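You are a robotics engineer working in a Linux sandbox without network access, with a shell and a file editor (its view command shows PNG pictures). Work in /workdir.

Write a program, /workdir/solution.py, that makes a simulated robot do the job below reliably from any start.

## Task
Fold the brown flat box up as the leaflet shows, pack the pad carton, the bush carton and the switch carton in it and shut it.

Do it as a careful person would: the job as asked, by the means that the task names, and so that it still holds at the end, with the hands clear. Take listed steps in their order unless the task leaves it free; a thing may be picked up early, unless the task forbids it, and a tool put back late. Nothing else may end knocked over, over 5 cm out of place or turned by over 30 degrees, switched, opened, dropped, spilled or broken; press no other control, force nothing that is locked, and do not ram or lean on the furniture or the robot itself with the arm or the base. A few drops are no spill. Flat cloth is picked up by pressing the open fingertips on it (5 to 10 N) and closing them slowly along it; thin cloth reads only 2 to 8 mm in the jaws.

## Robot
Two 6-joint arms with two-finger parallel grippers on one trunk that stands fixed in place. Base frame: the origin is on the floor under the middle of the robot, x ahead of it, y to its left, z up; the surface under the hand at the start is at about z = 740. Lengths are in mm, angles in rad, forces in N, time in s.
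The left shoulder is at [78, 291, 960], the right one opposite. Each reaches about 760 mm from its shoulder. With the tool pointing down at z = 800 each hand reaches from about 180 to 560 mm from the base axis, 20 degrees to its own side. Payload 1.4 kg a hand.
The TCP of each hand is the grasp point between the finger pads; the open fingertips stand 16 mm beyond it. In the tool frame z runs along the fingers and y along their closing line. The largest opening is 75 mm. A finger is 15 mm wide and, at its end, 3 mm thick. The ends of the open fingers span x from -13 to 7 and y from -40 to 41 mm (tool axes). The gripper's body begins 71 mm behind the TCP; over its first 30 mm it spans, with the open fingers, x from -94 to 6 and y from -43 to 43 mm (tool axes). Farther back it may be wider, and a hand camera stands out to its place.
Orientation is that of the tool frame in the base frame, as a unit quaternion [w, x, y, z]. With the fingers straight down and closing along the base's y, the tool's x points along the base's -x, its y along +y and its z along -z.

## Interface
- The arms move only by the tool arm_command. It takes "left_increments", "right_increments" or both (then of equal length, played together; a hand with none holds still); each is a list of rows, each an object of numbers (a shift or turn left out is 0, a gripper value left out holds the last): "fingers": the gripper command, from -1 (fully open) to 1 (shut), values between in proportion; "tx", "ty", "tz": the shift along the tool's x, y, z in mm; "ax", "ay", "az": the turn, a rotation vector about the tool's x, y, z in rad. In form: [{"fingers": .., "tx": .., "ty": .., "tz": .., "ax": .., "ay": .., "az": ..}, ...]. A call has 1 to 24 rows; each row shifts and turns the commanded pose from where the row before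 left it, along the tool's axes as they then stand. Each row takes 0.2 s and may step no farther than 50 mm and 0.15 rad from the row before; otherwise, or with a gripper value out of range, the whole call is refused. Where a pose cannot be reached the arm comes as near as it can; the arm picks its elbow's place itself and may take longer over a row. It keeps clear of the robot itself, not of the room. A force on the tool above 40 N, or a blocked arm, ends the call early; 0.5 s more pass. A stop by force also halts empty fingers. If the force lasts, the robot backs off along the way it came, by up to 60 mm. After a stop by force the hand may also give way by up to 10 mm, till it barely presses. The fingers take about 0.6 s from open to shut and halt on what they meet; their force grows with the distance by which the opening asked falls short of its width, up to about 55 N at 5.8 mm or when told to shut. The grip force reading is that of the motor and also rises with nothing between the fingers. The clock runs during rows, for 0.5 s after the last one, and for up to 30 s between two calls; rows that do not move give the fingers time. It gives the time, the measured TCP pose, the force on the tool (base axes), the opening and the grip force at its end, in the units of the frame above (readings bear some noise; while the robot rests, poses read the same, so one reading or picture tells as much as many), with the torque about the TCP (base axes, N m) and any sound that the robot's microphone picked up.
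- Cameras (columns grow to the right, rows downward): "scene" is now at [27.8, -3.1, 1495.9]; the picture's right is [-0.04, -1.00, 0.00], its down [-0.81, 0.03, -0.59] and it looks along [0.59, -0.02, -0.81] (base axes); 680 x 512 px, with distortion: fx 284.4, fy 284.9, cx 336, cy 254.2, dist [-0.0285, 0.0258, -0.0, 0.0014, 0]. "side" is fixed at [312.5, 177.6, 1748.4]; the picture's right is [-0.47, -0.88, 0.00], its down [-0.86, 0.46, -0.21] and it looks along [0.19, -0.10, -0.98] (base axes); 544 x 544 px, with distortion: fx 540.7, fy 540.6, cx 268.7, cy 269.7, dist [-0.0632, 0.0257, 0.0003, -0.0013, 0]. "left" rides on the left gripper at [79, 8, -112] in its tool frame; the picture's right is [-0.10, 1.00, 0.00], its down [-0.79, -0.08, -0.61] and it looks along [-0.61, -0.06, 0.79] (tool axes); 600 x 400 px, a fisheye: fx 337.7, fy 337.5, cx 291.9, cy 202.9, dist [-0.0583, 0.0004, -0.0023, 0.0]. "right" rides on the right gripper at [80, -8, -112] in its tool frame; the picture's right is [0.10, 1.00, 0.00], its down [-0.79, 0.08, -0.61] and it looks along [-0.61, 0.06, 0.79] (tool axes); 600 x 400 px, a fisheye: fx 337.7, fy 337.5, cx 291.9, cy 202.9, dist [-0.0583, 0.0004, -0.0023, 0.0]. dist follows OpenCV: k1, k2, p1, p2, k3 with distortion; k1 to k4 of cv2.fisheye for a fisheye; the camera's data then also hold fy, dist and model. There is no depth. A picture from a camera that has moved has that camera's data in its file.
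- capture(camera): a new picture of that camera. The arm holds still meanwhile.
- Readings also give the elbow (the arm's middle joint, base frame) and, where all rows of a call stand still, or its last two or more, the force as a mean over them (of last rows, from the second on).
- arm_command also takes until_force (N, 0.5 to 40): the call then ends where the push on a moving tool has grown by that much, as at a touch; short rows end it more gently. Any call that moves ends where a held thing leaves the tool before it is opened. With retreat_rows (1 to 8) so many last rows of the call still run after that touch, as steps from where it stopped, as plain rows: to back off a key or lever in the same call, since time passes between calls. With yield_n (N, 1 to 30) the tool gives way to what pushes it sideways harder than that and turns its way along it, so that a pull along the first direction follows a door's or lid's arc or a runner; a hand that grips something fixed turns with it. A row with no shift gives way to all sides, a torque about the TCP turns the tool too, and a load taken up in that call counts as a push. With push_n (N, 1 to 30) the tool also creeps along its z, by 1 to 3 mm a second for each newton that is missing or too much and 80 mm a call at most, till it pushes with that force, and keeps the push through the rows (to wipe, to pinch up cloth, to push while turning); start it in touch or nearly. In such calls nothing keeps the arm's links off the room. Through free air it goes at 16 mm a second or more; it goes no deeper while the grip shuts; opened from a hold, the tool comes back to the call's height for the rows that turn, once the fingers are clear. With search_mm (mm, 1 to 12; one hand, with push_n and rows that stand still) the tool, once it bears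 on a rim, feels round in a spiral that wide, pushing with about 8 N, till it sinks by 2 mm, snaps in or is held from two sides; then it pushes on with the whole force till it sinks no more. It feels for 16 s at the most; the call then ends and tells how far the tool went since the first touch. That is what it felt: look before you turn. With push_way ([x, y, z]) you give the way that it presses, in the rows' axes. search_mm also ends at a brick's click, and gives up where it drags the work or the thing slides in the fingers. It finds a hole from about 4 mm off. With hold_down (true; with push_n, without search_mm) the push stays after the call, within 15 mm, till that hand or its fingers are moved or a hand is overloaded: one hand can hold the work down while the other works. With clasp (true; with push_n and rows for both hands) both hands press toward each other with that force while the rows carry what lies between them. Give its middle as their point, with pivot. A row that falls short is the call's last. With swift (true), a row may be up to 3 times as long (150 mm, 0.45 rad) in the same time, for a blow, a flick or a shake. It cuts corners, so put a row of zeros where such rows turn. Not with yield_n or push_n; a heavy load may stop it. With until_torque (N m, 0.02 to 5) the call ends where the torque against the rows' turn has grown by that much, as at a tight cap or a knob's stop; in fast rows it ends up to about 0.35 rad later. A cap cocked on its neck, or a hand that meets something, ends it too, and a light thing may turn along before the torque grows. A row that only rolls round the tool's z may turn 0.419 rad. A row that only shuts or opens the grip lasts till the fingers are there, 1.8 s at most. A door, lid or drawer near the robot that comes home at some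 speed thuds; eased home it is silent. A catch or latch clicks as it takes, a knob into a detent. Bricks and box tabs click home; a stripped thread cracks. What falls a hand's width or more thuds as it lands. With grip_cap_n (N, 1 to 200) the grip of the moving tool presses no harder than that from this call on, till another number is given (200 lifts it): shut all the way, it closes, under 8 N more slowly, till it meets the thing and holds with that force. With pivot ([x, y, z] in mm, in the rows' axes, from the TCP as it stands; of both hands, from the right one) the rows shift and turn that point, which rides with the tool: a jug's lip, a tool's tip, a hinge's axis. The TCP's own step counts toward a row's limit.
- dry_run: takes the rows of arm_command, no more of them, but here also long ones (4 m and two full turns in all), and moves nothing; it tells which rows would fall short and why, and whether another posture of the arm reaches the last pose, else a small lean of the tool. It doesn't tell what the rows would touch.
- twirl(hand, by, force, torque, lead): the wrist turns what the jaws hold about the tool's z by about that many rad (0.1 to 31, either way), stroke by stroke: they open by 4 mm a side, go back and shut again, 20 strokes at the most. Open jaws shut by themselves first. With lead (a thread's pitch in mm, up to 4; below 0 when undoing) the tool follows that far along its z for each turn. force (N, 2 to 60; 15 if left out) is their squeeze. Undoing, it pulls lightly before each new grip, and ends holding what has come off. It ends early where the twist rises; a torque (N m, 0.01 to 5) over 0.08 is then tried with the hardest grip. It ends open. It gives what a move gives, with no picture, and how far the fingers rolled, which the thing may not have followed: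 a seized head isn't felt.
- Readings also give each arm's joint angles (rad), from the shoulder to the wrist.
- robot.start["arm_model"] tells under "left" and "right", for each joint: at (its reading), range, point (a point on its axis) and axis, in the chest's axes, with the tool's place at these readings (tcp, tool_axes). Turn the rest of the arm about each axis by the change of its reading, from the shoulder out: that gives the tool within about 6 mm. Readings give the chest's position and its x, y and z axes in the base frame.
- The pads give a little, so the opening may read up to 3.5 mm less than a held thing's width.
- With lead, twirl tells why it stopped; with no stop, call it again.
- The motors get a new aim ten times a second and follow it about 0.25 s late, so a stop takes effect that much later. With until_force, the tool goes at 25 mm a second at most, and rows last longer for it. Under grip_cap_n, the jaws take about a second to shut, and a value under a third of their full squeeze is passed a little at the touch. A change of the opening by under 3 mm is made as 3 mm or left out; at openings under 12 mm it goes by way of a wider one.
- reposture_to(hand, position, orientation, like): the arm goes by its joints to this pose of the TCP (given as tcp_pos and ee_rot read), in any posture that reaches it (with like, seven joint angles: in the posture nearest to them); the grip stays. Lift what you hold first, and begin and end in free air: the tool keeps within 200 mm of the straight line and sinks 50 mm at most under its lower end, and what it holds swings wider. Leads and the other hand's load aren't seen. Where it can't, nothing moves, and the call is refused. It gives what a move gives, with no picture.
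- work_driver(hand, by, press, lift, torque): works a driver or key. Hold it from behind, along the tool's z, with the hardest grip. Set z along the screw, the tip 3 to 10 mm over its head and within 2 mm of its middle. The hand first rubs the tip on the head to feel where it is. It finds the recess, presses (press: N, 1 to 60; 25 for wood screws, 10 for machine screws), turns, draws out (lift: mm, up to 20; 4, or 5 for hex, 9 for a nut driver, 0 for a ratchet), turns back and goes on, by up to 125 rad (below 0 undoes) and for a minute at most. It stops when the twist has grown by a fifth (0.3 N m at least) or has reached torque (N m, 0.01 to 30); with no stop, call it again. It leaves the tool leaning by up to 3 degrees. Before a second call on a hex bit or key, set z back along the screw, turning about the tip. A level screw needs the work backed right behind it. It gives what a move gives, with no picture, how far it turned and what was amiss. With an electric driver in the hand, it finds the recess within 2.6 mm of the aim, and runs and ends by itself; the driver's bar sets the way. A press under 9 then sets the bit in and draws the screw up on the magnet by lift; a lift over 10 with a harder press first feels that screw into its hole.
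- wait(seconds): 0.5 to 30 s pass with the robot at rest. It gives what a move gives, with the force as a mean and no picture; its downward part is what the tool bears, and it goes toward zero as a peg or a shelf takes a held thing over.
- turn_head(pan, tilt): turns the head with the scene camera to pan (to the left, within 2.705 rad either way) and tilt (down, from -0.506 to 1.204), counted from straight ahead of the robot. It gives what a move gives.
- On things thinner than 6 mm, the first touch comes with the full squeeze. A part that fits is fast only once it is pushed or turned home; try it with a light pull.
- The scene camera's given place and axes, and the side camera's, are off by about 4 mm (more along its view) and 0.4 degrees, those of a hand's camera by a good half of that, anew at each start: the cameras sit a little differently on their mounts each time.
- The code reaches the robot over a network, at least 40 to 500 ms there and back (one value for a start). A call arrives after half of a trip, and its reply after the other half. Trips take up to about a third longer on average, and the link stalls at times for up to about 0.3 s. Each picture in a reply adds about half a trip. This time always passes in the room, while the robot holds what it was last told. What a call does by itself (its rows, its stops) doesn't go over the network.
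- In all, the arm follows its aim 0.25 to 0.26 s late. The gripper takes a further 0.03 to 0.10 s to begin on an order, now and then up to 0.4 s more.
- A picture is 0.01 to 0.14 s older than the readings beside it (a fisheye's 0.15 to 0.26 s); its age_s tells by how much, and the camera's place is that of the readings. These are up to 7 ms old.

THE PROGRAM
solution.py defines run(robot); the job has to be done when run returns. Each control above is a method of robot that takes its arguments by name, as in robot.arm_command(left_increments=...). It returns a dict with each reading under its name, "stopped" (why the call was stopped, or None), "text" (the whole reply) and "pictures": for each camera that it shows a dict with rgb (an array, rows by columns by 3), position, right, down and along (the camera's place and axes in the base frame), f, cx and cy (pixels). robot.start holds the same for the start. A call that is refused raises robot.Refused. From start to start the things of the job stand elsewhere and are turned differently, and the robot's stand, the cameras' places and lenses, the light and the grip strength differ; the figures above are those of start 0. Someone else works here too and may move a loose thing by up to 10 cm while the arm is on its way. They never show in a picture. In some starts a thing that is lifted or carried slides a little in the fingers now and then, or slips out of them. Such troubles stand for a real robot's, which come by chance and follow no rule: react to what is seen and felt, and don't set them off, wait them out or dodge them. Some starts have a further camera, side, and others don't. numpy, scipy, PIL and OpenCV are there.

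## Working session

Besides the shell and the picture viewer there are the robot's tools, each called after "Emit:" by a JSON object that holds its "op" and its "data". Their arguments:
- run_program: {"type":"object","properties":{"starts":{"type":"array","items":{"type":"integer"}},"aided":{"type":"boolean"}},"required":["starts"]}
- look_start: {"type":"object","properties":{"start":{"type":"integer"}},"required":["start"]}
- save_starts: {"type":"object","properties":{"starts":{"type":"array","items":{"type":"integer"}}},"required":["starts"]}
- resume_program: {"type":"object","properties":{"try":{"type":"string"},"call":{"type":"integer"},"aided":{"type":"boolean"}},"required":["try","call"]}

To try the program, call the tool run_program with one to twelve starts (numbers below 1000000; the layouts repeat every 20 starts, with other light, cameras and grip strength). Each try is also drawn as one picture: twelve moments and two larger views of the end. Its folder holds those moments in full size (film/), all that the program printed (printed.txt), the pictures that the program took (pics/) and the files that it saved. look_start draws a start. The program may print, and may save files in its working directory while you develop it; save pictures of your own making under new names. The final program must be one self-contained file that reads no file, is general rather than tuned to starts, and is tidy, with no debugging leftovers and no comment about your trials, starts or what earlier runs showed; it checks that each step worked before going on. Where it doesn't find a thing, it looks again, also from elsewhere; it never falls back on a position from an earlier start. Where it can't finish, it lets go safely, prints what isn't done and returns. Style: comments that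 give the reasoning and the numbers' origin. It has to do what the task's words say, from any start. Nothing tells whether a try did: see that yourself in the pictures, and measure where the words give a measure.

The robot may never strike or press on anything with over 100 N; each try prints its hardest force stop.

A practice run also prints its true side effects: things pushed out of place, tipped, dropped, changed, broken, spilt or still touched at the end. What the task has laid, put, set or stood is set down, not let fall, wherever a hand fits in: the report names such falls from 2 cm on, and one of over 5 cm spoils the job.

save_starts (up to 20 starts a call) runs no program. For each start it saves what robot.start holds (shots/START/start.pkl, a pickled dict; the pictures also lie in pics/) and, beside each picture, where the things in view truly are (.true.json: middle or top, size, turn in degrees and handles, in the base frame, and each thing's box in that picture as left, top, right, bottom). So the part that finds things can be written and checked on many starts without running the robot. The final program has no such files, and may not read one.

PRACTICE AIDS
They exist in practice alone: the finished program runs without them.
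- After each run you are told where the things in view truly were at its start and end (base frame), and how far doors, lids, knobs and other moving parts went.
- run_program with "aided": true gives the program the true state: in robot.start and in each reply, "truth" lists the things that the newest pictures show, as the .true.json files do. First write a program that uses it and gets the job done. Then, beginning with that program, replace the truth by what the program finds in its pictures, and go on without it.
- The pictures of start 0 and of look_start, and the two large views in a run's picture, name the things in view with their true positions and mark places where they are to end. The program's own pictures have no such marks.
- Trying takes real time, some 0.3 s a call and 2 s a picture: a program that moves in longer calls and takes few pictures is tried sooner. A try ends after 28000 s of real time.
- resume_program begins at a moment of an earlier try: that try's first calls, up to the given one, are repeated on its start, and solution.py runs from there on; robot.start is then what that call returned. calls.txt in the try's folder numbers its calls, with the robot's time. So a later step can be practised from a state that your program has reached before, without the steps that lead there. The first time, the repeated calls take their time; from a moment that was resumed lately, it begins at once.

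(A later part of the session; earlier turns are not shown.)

```bash
cd /workdir; ls; ls dev src; wc -l src/* dev/s*.py
```

```text
dev
log.txt
pics
runs
shots
solution.py
src
start0
tab.py
tab2.py
dev:
base.py
bot.py
bot2.py
bound.pkl
bound2.pkl
cal4.pkl
camlib.py
chk.sh
e1.py
e10.py
e11.py
e12.py
e2.py
e3.py
e4.py
e5.py
e6.py
e7.py
e8.py
e9.py
errm.py
errm2.py
fake.py
fit0.py
fitc.py
fitc2.py
geo.py
grip.py
h.py
kin.py
last.sh
lib.py
mkcal.py
mont.py
o.py
off.py
ortho.py
plot.py
rect.py
s1.py
s2.py
s3.py
s4.py
sh.py
spheres.pkl
stiff.py
t.py
x1.py
x10.py
x11.py
x12.py
x13.py
x14.py
x15.py
x16.py
x17.py
x18.py
x19.py
x2.py
x20.py
x21.py
x22.py
x23.py
x24.py
x25.py
x26.py
x27.py
x3.py
x4.py
x5.py
x6.py
x7.py
x8.py
x9.py

src:
a_head.py
b_camera.py
c_box.py
d_belief.py
e_arm.py
f_find.py
g_cell.py
   49 src/a_head.py
   66 src/b_camera.py
  165 src/c_box.py
  102 src/d_belief.py
  197 src/e_arm.py
   38 src/f_find.py
   73 src/g_cell.py
  118 dev/s1.py
  280 dev/s2.py
   96 dev/s3.py
  107 dev/s4.py
    7 dev/sh.py
   22 dev/stiff.py
 1320 total
```

```bash
cd /workdir; cat src/a_head* src/b_camera* src/c_box*
```

```text
"""Folds the flat service kit box, packs the three cartons and shuts the lid."""
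import re
from dataclasses import dataclass

import cv2
import numpy as np
from scipy.ndimage import map_coordinates
from scipy.spatial.transform import Rotation

DEG = np.pi / 180
UP = np.array([0.0, 0.0, 1.0])
ZERO = np.zeros(3)
TABLE = 740.0  # height of the bench top, from the task; the arms' calibration takes up the rest


class Trouble(Exception):
    """A step went wrong in a way that looking again and retrying may mend."""


def vec(*values):
    return np.array(values, float)


def unit(v):
    return v / np.linalg.norm(v)


def rot(v):
    """The rotation matrix of a rotation vector."""
    return cv2.Rodrigues(np.asarray(v, float))[0]


def rotvec(matrix):
    return Rotation.from_matrix(matrix).as_rotvec()


def skew(v):
    return np.array([[0, -v[2], v[1]], [v[2], 0, -v[0]], [-v[1], v[0], 0]])


def nearest_rotation(matrix):
    u, _, v = np.linalg.svd(matrix)
    return u @ v


def wrap(angle):
    return (angle + np.pi) % (2 * np.pi) - np.pi


# ---------------------------------------------------------------- pictures

class Picture:
    """One picture with its lens and its camera's place."""

    def __init__(self, data):
        self.rgb = np.asarray(data["rgb"])
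        self.position = vec(*data["position"])
        self.axes = nearest_rotation(np.array([data["right"], data["down"], data["along"]], float).T)
        self.focal = vec(data["f"], data.get("fy", data["f"]))
        self.centre = vec(data["cx"], data["cy"])
        self.dist = vec(*data.get("dist", [0] * 5))
        self.fisheye = data.get("model") == "fisheye"
        colour = cv2.GaussianBlur(self.rgb.astype("f4"), (0, 0), 0.8)
        self.light = colour.mean(-1)
        # Red minus blue over the sum: about 0.17 higher on card than on the bench, in light or shade.
        self.brown = (colour[..., 0] - colour[..., 2]) / (colour.sum(-1) + 10)
        # The black hands hide things. Dark lines under 5 px are only the card's own cut edges.
        dark = (self.light < 0.45 * np.percentile(self.light, 85)).astype("u1")
        dark = cv2.morphologyEx(dark, cv2.MORPH_OPEN, np.ones((5, 5)))
        self.hidden = cv2.dilate(dark, np.ones((7, 7)))

    def project(self, points):
        x, y, z = np.moveaxis((points - self.position) @ self.axes, -1, 0)
        k = self.dist
        if self.fisheye:
            r = np.hypot(x, y) + 1e-9
            t = np.minimum(np.arctan2(r, z), 1.5)
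            gain = t * np.polyval([k[3], k[2], k[1], k[0], 1], t * t) / r
            u, v = x * gain, y * gain
        else:
            z = np.maximum(z, 0.4 * np.hypot(x, y) + 1e-9)
            x, y = x / z, y / z
            r2 = x * x + y * y
            gain = np.polyval([k[4], k[1], k[0], 1], r2)
            u = x * gain + 2 * k[2] * x * y + k[3] * (r2 + 2 * x * x)
            v = y * gain + 2 * k[3] * x * y + k[2] * (r2 + 2 * y * y)
        return np.stack([u, v], -1) * self.focal + self.centre

    @staticmethod
    def sample(image, pixels, outside=np.nan, order=1):
        return map_coordinates(image, [pixels[..., 1], pixels[..., 0]], order=order, cval=outside)

    def shows(self, pixels):
        return self.sample(self.hidden, pixels, 1, 0) == 0

    def from_above(self, corner, shape, step, height):
        """The picture laid onto a level plane: row i, column j is corner + step * (i, j)."""
        i, j = np.indices(shape)
        points = np.stack([corner[0] + step * i, corner[1] + step * j, np.full(shape, height)], -1)
        pixels = self.project(points).astype("f4")
        return cv2.remap(self.rgb, pixels, None, cv2.INTER_LINEAR).astype("f4")



    def finger_end(self, near):
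        """The pixel of a black finger's end, which points up in its hand's pictures, or None."""
        corner = np.round(near).astype(int) - 18
        patch = self.light[corner[1]:corner[1] + 40, corner[0]:corner[0] + 37]
        patch = cv2.resize(patch, None, fx=4, fy=4, interpolation=cv2.INTER_CUBIC)
        finger, behind = np.percentile(patch[-20:], 10), np.median(patch[:40])
        _, labels = cv2.connectedComponents((patch < (finger + behind) / 2).astype("u1"))
        rows, columns = np.nonzero(labels == labels[-1, patch[-1].argmin()])
        if behind < 1.6 * finger or rows.min() < 4 or np.ptp(columns[rows < rows.min() + 16]) > 48:
            return None
        return corner + (vec(columns[rows < rows.min() + 8].mean(), rows.min()) - 1.5) / 4
# ---------------------------------------------------------------- the box

def both_halves(half):
    return half + [(-x, y) for x, y in half[::-1]]


def box_panels():
    """name: (parent, a point on the crease, the crease's axis, outline, all as the blank lies flat).

    Box axes: origin under the middle of the base, y toward the lid, z up. The sizes are the
    blank's, measured in rectified pictures. A positive turn about the axis folds a panel inward.
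    """
    panels = {
        "base": (None, None, None, both_halves([(101.5, -71.5), (101.5, 71.5)])),
        "front": ("base", (0, -71.5), (-1, 0), both_halves([(101.5, -122.5), (101.5, -71.5)])),
        "top": ("front", (0, -122.5), (-1, 0), both_halves([(99, -129.8), (99, -122.5)])),
        "inner": ("top", (0, -129.8), (-1, 0), both_halves([(95, -177.5), (98.5, -129.8)])),
        "back": ("base", (0, 71.5), (1, 0), both_halves([(100.5, 71.5), (100.5, 122.5)])),
        "lid": ("back", (0, 122.5), (1, 0), both_halves([(97, 122.5), (97, 255.5)])),
        "flap": ("lid", (0, 255.5), (1, 0), both_halves([(92, 255.5), (80, 298)])),
    }
    side = np.array([(101.5, -68), (152.4, -68), (152.4, 68), (101.5, 68)])
    ear = np.array([(103.5, 68), (150.5, 68), (150.5, 109), (140, 127), (103.5, 127)])
    wing = np.array([(97, 129), (107, 132), (116, 139), (126, 151), (140, 177), (140, 232), (97, 249)])
    for sx in (1, -1):
        panels["side", sx] = ("base", (101.5 * sx, 0), (0, -sx), side * (sx, 1))
        panels["wing", sx] = ("lid", (97 * sx, 0), (0, -sx), wing * (sx, 1))
        for sy in (1, -1):
            panels["ear", sx, sy] = (("side", sx), (0, 68 * sy), (sy, 0), ear * (sx, sy))
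    return panels


CARD = 3.0
PANELS = box_panels()
NAMES = list(PANELS)
CREASES = NAMES[1:]
TABS = [np.array([(38, -177.5), (42, -180), (70, -180), (74, -177.5)]) * (sx, 1) for sx in (1, -1)]


def lineage(name):
    return [] if name == "base" else [name] + lineage(PANELS[name][0])


def anticlockwise(outline):
    outline = np.array(outline, float)
    return outline if cv2.contourArea(outline.astype("f4"), True) > 0 else outline[::-1]


OUTLINES = [(name, anticlockwise(PANELS[name][3])) for name in NAMES]
OUTLINES += [("inner", anticlockwise(tab)) for tab in TABS]


def edge_samples(step=4.0):
    """Points along all outlines, with the way along the edge, the way out and the panel's number."""
    rows = []
    for name, outline in OUTLINES:
        for a, b in zip(outline, np.roll(outline, -1, 0)):
            length = np.linalg.norm(b - a)
            along = (b - a) / length
            for s in np.linspace(3, length - 3, int(length / step)) if length > 9 else []:
                rows.append([*(a + s * along), 0, *along, 0, along[1], -along[0], 0, NAMES.index(name)])
    rows = np.array(rows)
    return rows[:, :3], rows[:, 3:6], rows[:, 6:9], rows[:, 9].astype(int)


EDGE_AT, EDGE_ALONG, EDGE_OUT, EDGE_PANEL = edge_samples()
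MOVED_BY = np.array([[crease in lineage(name) for crease in CREASES] for name in NAMES])


class Shape:
    """The box at one place, with one set of crease angles."""

    def __init__(self, values):
        self.origin = vec(values[0], values[1], TABLE)
        self.axes = rot(UP * values[2])
        self.frames = {"base": (self.origin + UP * CARD / 2, self.axes)}
        self.hinges = []
        for name, angle in zip(CREASES, values[3:]):
            parent, point, axis, _ = PANELS[name]
            shift, axes = self.frames[parent]
            point, axis = vec(*point, 0), vec(*axis, 0)
            turn = rot(axis * angle)
            self.frames[name] = (shift + axes @ (point - turn @ point), axes @ turn)
            self.hinges.append((shift + axes @ point, axes @ axis))

    def edges(self):
        """The edge samples in the room: place on the card's middle plane, along, out, face normal."""
        shift = np.array([self.frames[name][0] for name in NAMES])[EDGE_PANEL]
        axes = np.array([self.frames[name][1] for name in NAMES])[EDGE_PANEL]
        at, along, out = (np.einsum("nij,nj->ni", axes, v) for v in (EDGE_AT, EDGE_ALONG, EDGE_OUT))
        return shift + at, along, out, axes[:, :, 2]

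    def covers(self, eye, points, margin=0.0):
        """For each point, the share of the way from the eye at which card is first met (or inf)."""
        first = np.full(len(points), np.inf)
        for name, outline in OUTLINES:
            shift, axes = self.frames[name]
            start, ways = (eye - shift) @ axes, (points - eye) @ axes
            sides = np.roll(outline, -1, 0) - outline
            normals = np.c_[sides[:, 1], -sides[:, 0]] / np.linalg.norm(sides, axis=1)[:, None]
            limits = np.r_[(normals * outline).sum(1) + margin, CARD / 2 + margin, CARD / 2 + margin]
            normals = np.vstack([np.c_[normals, np.zeros(len(normals))], UP, -UP])
            rate = ways @ normals.T + 1e-12
            share = (limits - normals @ start) / rate
            enter = np.where(rate < 0, share, 0).max(1)
            leave = np.where(rate > 0, share, np.inf).min(1)
            first = np.where(enter < leave, np.minimum(first, enter), first)
        return first

    def motion(self, points, panels, gradient):
        """How gradient . point changes with the box's place and its crease angles."""
        columns = [gradient[:, 0], gradient[:, 1], np.cross(points - self.origin, gradient)[:, 2]]
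        for k, (point, axis) in enumerate(self.hinges):
            columns.append(np.cross(points - point, gradient) @ axis * MOVED_BY[panels, k])
        return np.stack(columns, 1)


def image_normals(picture, points, along):
    pixels = picture.project(points)
    tangent = picture.project(points + along) - pixels
    length = np.linalg.norm(tangent, axis=1, keepdims=True) + 1e-9
    return pixels, tangent[:, ::-1] * (1, -1) / length


def pixel_gradient(picture, points, normals):
    """Pixels across the edge for each millimetre that its point moves."""
    pixels = picture.project(points)
    return np.stack([((picture.project(points + e) - pixels) * normals).sum(1) for e in np.eye(3)], 1)


def silhouette(shape, picture):
    """The edge samples where card should stand against something else, and the way out there."""
    at, along, out, face = shape.edges()
    across = np.cross(along, at - picture.position)
    across /= np.linalg.norm(across, axis=1, keepdims=True) + 1e-9
    found = []
    for sign in (1, -1):
        way = sign * across
        # Of the cut edge's two rims, the one farther out in the picture makes the outline.
        rim = at + face * np.sign((face * way).sum(1))[:, None] * CARD / 2
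        clear = (out * way).sum(1) > -0.15
        for gap in (0.8, 4.0):
            clear[clear] = np.isinf(shape.covers(picture.position, (rim + gap * way)[clear]))
        found.append((rim[clear], along[clear], way[clear], EDGE_PANEL[clear]))
    rim, along, way, panels = (np.concatenate(part) for part in zip(*found))
    pixels, normals = image_normals(picture, rim, along)
    normals *= np.sign(((picture.project(rim + way) - pixels) * normals).sum(1))[:, None]
    return rim, panels, pixels, normals


def find_edges(picture, pixels, normals, reach):
    """Searches across each expected edge for the step from card to bench. Gives found, offset."""
    offsets = np.arange(-reach.max() - 3, reach.max() + 3.1, 0.5)
    line = pixels[:, None] + normals[:, None] * offsets[None, :, None]
    brown = np.where(picture.shows(line), picture.sample(picture.brown, line), np.nan)
    step = np.nan_to_num(brown[:, :-6] - brown[:, 6:], nan=-1)
    offsets = offsets[3:-3]
    nearness = np.abs(offsets) / reach[:, None]
    best = np.where(nearness < 1, step * (1 - 0.3 * nearness), -1).argmax(1).clip(1, len(offsets) - 2)
    before, peak, after = (step[np.arange(len(best)), best + k] for k in (-1, 0, 1))
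    found = (peak > 0.04) & (before > 0) & (after > 0) & (peak >= np.maximum(before, after))
    fine = 0.25 * (before - after) / np.minimum(before - 2 * peak + after, -1e-6)
    return found, offsets[best] + fine.clip(-0.5, 0.5)
```

```bash
cd /workdir; cat src/d_belief* src/e_arm* src/f_find* src/g_cell*
```

```text
# ---------------------------------------------------------------- what is known

# The spread of each arm's errors before it has seen anything (the task gives some millimetres and
# 2 to 6 degrees in all): joint zeros, camera mount, sag per N m, the arm's foot, joint gains.
ARM_SPREAD = np.r_[[0.04] * 6, [3.5] * 3, [0.005] * 3, [0.02] * 4, [10] * 3, [0.05] * 3, [0.03] * 6]
HEAD_SPREAD = vec(5, 5, 8, 0.01, 0.01, 0.01)
# What these errors leave unexplained from one picture to the next (play in the gears).
PLAY = vec(0.8, 0.8, 0.8, 0.004, 0.004, 0.004)
BOX = slice(0, 3 + len(CREASES))
HEAD = slice(BOX.stop, BOX.stop + 6)
ARMS = {"left": slice(HEAD.stop, HEAD.stop + len(ARM_SPREAD))}
ARMS["right"] = slice(ARMS["left"].stop, ARMS["left"].stop + len(ARM_SPREAD))


class Belief:
    """A Kalman filter over the box's place and creases and the errors of the head and the arms.

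    The box is the one gauge that all cameras see, so each picture of it both finds the box and
    tells where the hand that took it truly is.
    """

    def __init__(self):
        spread = np.r_[10, 10, 0.05, [0.003] * len(CREASES), HEAD_SPREAD, ARM_SPREAD, ARM_SPREAD]
        self.mean = np.zeros(len(spread))
        self.cov = np.diag(spread ** 2)

    def shape(self):
        return Shape(self.mean[BOX])

    def angle(self, crease):
        return self.mean[3 + CREASES.index(crease)] / DEG

    def expect(self, crease, angle, spread):
        """After a fold: the crease should now stand at this angle, give or take spread (degrees)."""
        k = 3 + CREASES.index(crease)
        self.cov[k, :] = self.cov[:, k] = 0
        self.mean[k], self.cov[k, k] = angle * DEG, (spread * DEG) ** 2

    def shaken(self, shift, turn):
        """The box may have slid by about so many millimetres and degrees."""
        self.cov[:3, :3] += np.diag(vec(shift, shift, turn * DEG) ** 2)

    def measure(self, block, jacobian, values, spread):
        """Takes in that jacobian times a block of the state gives these values."""
        gain = self.cov[:, block] @ jacobian.T
        gain = gain @ np.linalg.inv(jacobian @ gain[block] + np.eye(len(values)) * spread ** 2)
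        self.mean = self.mean + gain @ (values - jacobian @ self.mean[block])
        self.cov = self.cov - gain @ jacobian @ self.cov[block]

    def observe(self, picture, block, errors, pivot):
        """Fits the box's outline in a picture and corrects the picture's camera.

        errors maps the state's block to the camera's shift and turn about pivot. Gives the
        number of outline samples that fit, and of those that should have been seen.
        """
        size = len(self.mean)
        to_camera = np.c_[np.zeros((6, size)), np.eye(6)]
        to_camera[:, block] = errors
        prior = np.r_[self.mean, np.zeros(6)]
        cov = np.diag(np.r_[np.zeros(size), PLAY ** 2])
        cov[:size, :size] = self.cov
        information = np.linalg.inv(cov)
        position, axes = picture.position, picture.axes

        def place_camera(state):
            error = to_camera @ state
            picture.position = pivot + error[:3] + rot(error[3:]) @ (position - pivot)
            picture.axes = rot(error[3:]) @ axes
            return pivot + error[:3]

        state, posterior = prior, information
        for limit in (45, 30, 18, 10, 6, 4, 3):
            centre, shape = place_camera(state), Shape(state[BOX])
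            points, panels, pixels, normals = silhouette(shape, picture)
            gradient = pixel_gradient(picture, points, normals)
            jacobian = -np.c_[gradient, np.cross(points - centre, gradient)] @ to_camera
            jacobian[:, BOX] = shape.motion(points, panels, gradient)
            seen = picture.shows(pixels) & picture.shows(pixels + 3 * normals)
            if seen.sum() < 10:
                break
            doubt = np.sqrt(((jacobian @ cov) * jacobian).sum(1))
            reach = np.minimum(3 * doubt + 3, limit)
            found, offset = find_edges(picture, pixels, normals, reach)
            jacobian, offset, width = jacobian[found], offset[found], np.maximum(reach[found] / 4, 1)
            change = np.zeros(len(state))
            for _ in range(4):
                # Neighbouring samples share their errors, so each counts as if 1.5 px or more off.
                weight = (1 + ((offset - jacobian @ change) / width) ** 2) ** -2 / (1.5 * width) ** 2
                posterior = information + jacobian.T @ (jacobian * weight[:, None])
                pull = jacobian.T @ (weight * offset) + information @ (prior - state)
                change = np.linalg.solve(posterior, pull)
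            state = state + change
        else:
            good = int((np.abs(offset - jacobian @ change) < 1.2).sum())
            if good >= max(15, 0.4 * seen.sum()):
                place_camera(state)
                self.mean, self.cov = state[:size], np.linalg.inv(posterior)[:size, :size]
                return good, int(seen.sum())
        place_camera(prior)
        return 0, int(seen.sum())


# ---------------------------------------------------------------- the arms

JOINTS = [0, 1, 3, 4, 5, 6]  # the third of the seven readings is not a joint of this arm
# From the force read against the lag behind the command: each joint's stiffness (N m a rad), and
# the lag that its friction leaves (rad).
STIFFNESS = vec(70, 75, 75, 10, 10, 10)
FRICTION_LAG = vec(4, 9, 9, 9, 5, 7) / 1000
FLEX = 0.1  # under load the links bend by a further tenth of the joints' lag, which no reading shows
MID_POSTURE = vec(0.7, 0.6, 1.6, 0.9, 1.57, 0)
TIP = vec(0, 0, 15)  # the end of the shut fingers, in the tool's axes
FINGER_ENDS = np.array([(6.4, 39, 14.6), (6.4, -39, 14.6)])  # the open ends as the camera sees them
ROW_TIME = 0.2


@dataclass
class Step:
    """Bring the tool's point to at, with these axes, this opening and this force on the work."""
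    at: np.ndarray
    axes: np.ndarray
    point: np.ndarray = None
    opening: float = None
    force: np.ndarray = None
    speed: float = 150.0


class Arm:
    """One arm: its kinematics, its true place, and the rows that take it along a path."""

    def __init__(self, start, name, belief):
        self.name, self.belief = name, belief
        self.side = 1 if name == "left" else -1
        model = start["arm_model"][name]
        chest, axes = vec(*start["chest position"]), np.array(start["chest axes"]).T
        self.zero, self.limits = np.array(model["at"])[JOINTS], np.array(model["range"])[JOINTS]
        self.points = np.array(model["point"])[JOINTS] @ axes.T + chest
        self.joint_axes = np.array([unit(axes @ model["axis"][j]) for j in JOINTS])
        self.tool = axes @ model["tcp"] + chest, nearest_rotation(axes @ np.array(model["tool_axes"]).T)
        self.foot = self.points[0]
        self.read(start)
        self.restart()

    def read(self, reply):
        self.joints = np.array(reply[self.name + "_joint angles"])[JOINTS]
        w, x, y, z = reply[self.name + "_ee_rot"]
        self.reading = vec(*reply[self.name + "_tcp_pos"]), Rotation.from_quat([x, y, z, w]).as_matrix()
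        self.opening = reply[self.name + "_opening"]
        self.felt = vec(*reply[self.name + "_ft_force"])

    def restart(self):
        """At the start and after a stop, the commanded pose is the measured one."""
        self.command, self.commanded_joints = self.reading, self.joints
        self.goal_joints = self.joints
        self.force, self.lead, self.heading = ZERO, np.zeros(6), np.zeros(6)

    def chain(self, joints):
        """The tool's place and axes, a point on each joint's axis, and the tool's Jacobian."""
        turn, shift, points, axes = np.eye(3), ZERO, [], []
        for point, axis, angle in zip(self.points, self.joint_axes, joints - self.zero):
            points.append(turn @ point + shift)
            axes.append(turn @ axis)
            local = rot(axis * angle)
            shift, turn = shift + turn @ (point - local @ point), turn @ local
        at, points, axes = turn @ self.tool[0] + shift, np.array(points), np.array(axes)
        return at, turn @ self.tool[1], points, np.vstack([np.cross(axes, at - points).T, axes.T])

    def solve(self, at, axes, joints=None):
        """Joints for a pose, and how far they stay from their limits (below 0: out of reach)."""
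        if joints is None:
            bearing = np.arctan2(at[1] - self.foot[1], at[0] - self.foot[0])
            joints = np.r_[bearing * self.joint_axes[0, 2], MID_POSTURE[1:]]
        scale = vec(1, 1, 1, 200, 200, 200)
        for _ in range(60):
            now, now_axes, _, jacobian = self.chain(joints)
            error = np.r_[at - now, cv2.Rodrigues(axes @ now_axes.T)[0].ravel()] * scale
            if np.abs(error).max() < 0.02:
                return joints, min((joints - self.limits[:, 0]).min(), (self.limits[:, 1] - joints).min())
            jacobian = jacobian * scale[:, None]
            change = np.linalg.solve(jacobian.T @ jacobian + 25 * np.eye(6), jacobian.T @ error)
            joints = joints + change * min(1, 0.4 / np.abs(change).max())
        return joints, -1.0

    def errors(self, joints, camera=False):
        """How the tool (or its camera) is shifted and turned by each error of ARM_SPREAD."""
        at, axes, points, jacobian = self.chain(joints)
        # Rough link masses (kg) are enough: the fitted sag of each joint scales its torque.
        loads = [(2, (points[1] + points[2]) / 2, 1.5), (3, (points[2] + points[3]) / 2, 1.0),
                 (4, points[4], 0.5), (5, points[5], 0.4), (6, at + axes @ (-35, 0, -100), 0.7)]
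        torque = np.zeros(6)
        for count, centre, mass in loads:
            moments = np.cross(centre - points[:count], -UP * 9.81 * mass / 1000)
            torque[:count] += (moments * jacobian[3:, :count].T).sum(1)
        foot = np.eye(6)
        foot[:3, 3:] = -skew(at - self.foot)
        return np.hstack([jacobian, np.kron(np.eye(2), axes) * camera, (jacobian * torque)[:, 1:5],
                          foot, jacobian * (joints - MID_POSTURE)])

    def error(self, joints):
        return self.errors(joints) @ self.belief.mean[ARMS[self.name]]

    def see_fingers(self, picture):
        """The open fingers' ends in the hand's own picture show how its camera sits on its mount."""
        at, axes = self.reading
        ends = at + FINGER_ENDS @ axes.T
        expected = picture.project(ends)
        found = [picture.finger_end(pixel) for pixel in expected]
        if self.opening > 74 and all(pixel is not None for pixel in found):
            points = ends.repeat(2, 0)
            gradient = pixel_gradient(picture, points, np.tile(np.eye(2), (2, 1)))
            mount = self.errors(self.joints, camera=True) - self.errors(self.joints)
            jacobian = -np.c_[gradient, np.cross(points - at, gradient)] @ mount
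            self.belief.measure(ARMS[self.name], jacobian, (found - expected).ravel(), 1.0)

    def pose(self):
        """Where the tool truly is."""
        error = self.error(self.joints) - FLEX * self.chain(self.joints)[3] @ self.lead
        return self.reading[0] + error[:3], rot(error[3:]) @ self.reading[1]

    def goal(self):
        """Where the tool should truly be by now."""
        (at, axes), error = self.chain(self.goal_joints)[:2], self.error(self.goal_joints)
        return at + error[:3], rot(error[3:]) @ axes

    def where(self, point=TIP):
        at, axes = self.pose()
        return at + axes @ point

    def give(self, way, point=TIP):
        """How many millimetres the tool's point gives along a way for each newton along it."""
        _, axes, _, jacobian = self.chain(self.joints)
        return ((np.r_[way, np.cross(axes @ point, way)] @ jacobian) ** 2 / STIFFNESS).sum() / 1000

    def joints_for(self, at, axes):
        """The joint readings at which the tool truly has this pose."""
        error = self.error(self.solve(at, axes, self.goal_joints)[0])
        joints, margin = self.solve(at - error[:3], rot(-error[3:]) @ axes, self.goal_joints)
        if margin < 0.01:
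            raise Trouble(f"the {self.name} arm cannot reach {at.round()}")
        return joints

    def rows_to(self, joints, opening):
        """Rows that take the command to these joints, within a row's 50 mm and 0.15 rad."""
        at, axes = self.chain(joints)[:2]
        count = 1 + int(max(np.linalg.norm(at - self.command[0]) / 47,
                            np.linalg.norm(rotvec(self.command[1].T @ axes)) / 0.14))
        rows = []
        for between in np.linspace(self.commanded_joints, joints, count + 1)[1:]:
            at, axes = self.chain(between)[:2]
            move = np.r_[self.command[1].T @ (at - self.command[0]), rotvec(self.command[1].T @ axes)]
            rows.append(dict(zip(("tx", "ty", "tz", "ax", "ay", "az"), move.tolist())))
            if opening is not None:
                rows[-1]["fingers"] = float(np.clip(1 - opening / 37.5, -1, 1))
            self.command = at, axes
        self.commanded_joints = joints
        return rows

    def plan(self, step):
        """Rows for one step. The command leads the path by what force and friction will bend."""
        self.step = step
        point = TIP if step.point is None else step.point
        force = ZERO if step.force is None else step.force
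        start, start_axes = self.goal()
        start, start_force = start + start_axes @ point, self.force
        turn = rotvec(start_axes.T @ step.axes)
        stride = step.speed * ROW_TIME
        count = max(1, np.linalg.norm(step.at - start) / stride, np.linalg.norm(turn) / 0.1,
                    np.linalg.norm(force - start_force) / max(2, stride / 4))
        rows = []
        for share in np.linspace(0, 1, int(np.ceil(count - 0.05)) + 1)[1:]:
            axes = start_axes @ rot(turn * share)
            joints = self.joints_for(start + (step.at - start) * share - axes @ point, axes)
            self.force = start_force + (force - start_force) * share
            wrench = np.r_[self.force, np.cross(axes @ point, self.force)] / 1000
            lead = self.chain(joints)[3].T @ wrench / STIFFNESS
            # Friction opposes a joint's motion, or the growing load on one that stands still.
            loading = np.where(np.abs(lead) > np.abs(self.lead), lead - self.lead, 0)
            moving = joints - self.goal_joints
            drive = np.where(np.abs(moving) > 0.002, moving, moving + loading)
            self.heading = np.clip(self.heading + drive / 0.002, -1, 1)
            self.goal_joints, self.lead = joints, lead
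            rows += self.rows_to(joints + (1 + FLEX) * lead + FRICTION_LAG * self.heading, step.opening)
        return rows


def hand_axes(along, camera):
    """Tool axes with the fingers pointing along one vector and the camera on the side of another."""
    z = unit(along)
    x = unit(camera - z * (z @ camera))
    return np.array([x, np.cross(z, x), z]).T


def easy_axes(arm, at, tilt=0.0, roll=0.0):
    """The hand tilted away from its arm's foot, and rolled so that its camera goes outward."""
    away = unit((at - arm.foot) * (1, 1, 0))
    camera = rot(-UP * arm.side * roll * DEG) @ -away
    return rot(np.cross(away, UP) * tilt * DEG) @ hand_axes(-UP, camera)


# ---------------------------------------------------------------- finding things on the bench

MAP_CORNER, MAP_STEP, MAP_SHAPE = (-40.0, -760.0), 4.0, (230, 380)


def bench_colour(view):
    """The bench fills most of the view from above, and is its brightest wide grey."""
    middle = view[60:150, 70:310].reshape(-1, 3)
    light = middle.mean(1)
    brown = (middle[:, 0] - middle[:, 2]) / (middle.sum(1) + 10)
    bright = light > 0.7 * np.percentile(light, 90)
    return np.median(middle[bright & (brown < np.percentile(brown[bright], 15) + 0.04)], 0)


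def find_blank(picture):
    """The flat blank's place and turn in the head's picture, and the share of it that matches."""
    view = picture.from_above(MAP_CORNER, MAP_SHAPE, MAP_STEP, TABLE + CARD)
    view /= bench_colour(view)
    light = view.mean(-1)
    brown = (view[..., 0] - view[..., 2]) / (view.sum(-1) + 0.05)
    card = (brown > 0.08) & (brown < 0.3) & (light > 0.55)
    evidence = card.astype("f4") - ((brown < 0.05) & (light > 0.7))
    evidence = np.pad(evidence, 80)
    best = (-np.inf, None)
    for yaw in np.arange(0, 360, 3) * DEG:
        mask = np.zeros((161, 161), "u1")
        for _, outline in OUTLINES:
            corners = outline @ rot(UP * yaw)[:2, :2].T / MAP_STEP + 80
            cv2.fillConvexPoly(mask, (corners[:, ::-1] * 16).round().astype("i4"), 1, shift=4)
        # Card counts for the place inside the outline, and against it in a band around.
        template = 2.0 * mask - cv2.dilate(mask, np.ones((9, 9)))
        score = cv2.matchTemplate(evidence, template.astype("f4"), cv2.TM_CCORR) / np.abs(template).sum()
        i, j = np.unravel_index(score.argmax(), score.shape)
        if score[i, j] > best[0]:
            best = (score[i, j], vec(MAP_CORNER[0] + MAP_STEP * i, MAP_CORNER[1] + MAP_STEP * j, yaw))
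    return best[1], best[0]




# ---------------------------------------------------------------- the robot as a whole

class Cell:
    """The robot's controls, with both arms and the belief kept up to date."""

    def __init__(self, robot):
        self.robot, self.belief = robot, Belief()
        self.left, self.right = (Arm(robot.start, name, self.belief) for name in ("left", "right"))
        self.arms = (self.left, self.right)
        self.heard = ""

    def other(self, arm):
        return self.right if arm is self.left else self.left

    def read(self, reply):
        for arm in self.arms:
            arm.read(reply)
        self.heard += reply["text"]

    def move(self, paths, tries=6, **options):
        """Takes each arm along its steps, two arms step for step together."""
        before = [dict(vars(arm)) for arm in paths]
        rows, ends = {arm: [] for arm in paths}, []
        try:
            for steps in zip(*paths.values()):
                for arm, step in zip(paths, steps):
                    rows[arm] += arm.plan(step)
                ends.append(max(map(len, rows.values())))
                for some in rows.values():
                    some += [{}] * (ends[-1] - len(some))
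        except Trouble:
            for arm, state in zip(paths, before):
                vars(arm).update(state)
            raise
        for first in range(0, ends[-1], 24):
            chunk = {arm.name + "_increments": rows[arm][first:first + 24] for arm in paths}
            reply = self.robot.arm_command(**chunk, **options)
            self.read(reply)
            if not reply["stopped"] and "out of reach" not in reply["text"]:
                continue
            pressing = {arm: [arm.step] for arm in self.arms if arm not in paths and arm.force.any()}
            for arm in self.arms:
                arm.restart()
            # Card that slides between the fingers passes for a thing lost: press on and carry on.
            row = re.search(r"row (\d+).*held thing left", reply["stopped"] or "")
            if not row or not tries:
                raise Trouble(reply["stopped"] or "out of reach")
            if pressing:
                self.move(pressing, tries - 1)
            done = np.searchsorted(ends, first + int(row[1]))
            return self.move({arm: steps[done:] for arm, steps in paths.items()}, tries - 1, **options)

    def go(self, arm, *steps, **options):
        self.move({arm: steps}, **options)

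    def pause(self, seconds=0.5):
        self.read(self.robot.wait(seconds=seconds))

    def picture(self, camera):
        return Picture(self.robot.capture(camera=camera)["pictures"][camera])

    def look(self, arm=None):
        """A picture from the head or a hand, fitted to the box. Gives it, corrected, and the fit."""
        if arm is None:
            picture = self.picture("scene")
            view = HEAD, np.kron(np.eye(2), picture.axes), picture.position
        else:
            picture = self.picture(arm.name)
            arm.see_fingers(picture)
            view = ARMS[arm.name], arm.errors(arm.joints, camera=True), arm.reading[0]
        return picture, self.belief.observe(picture, *view)
```

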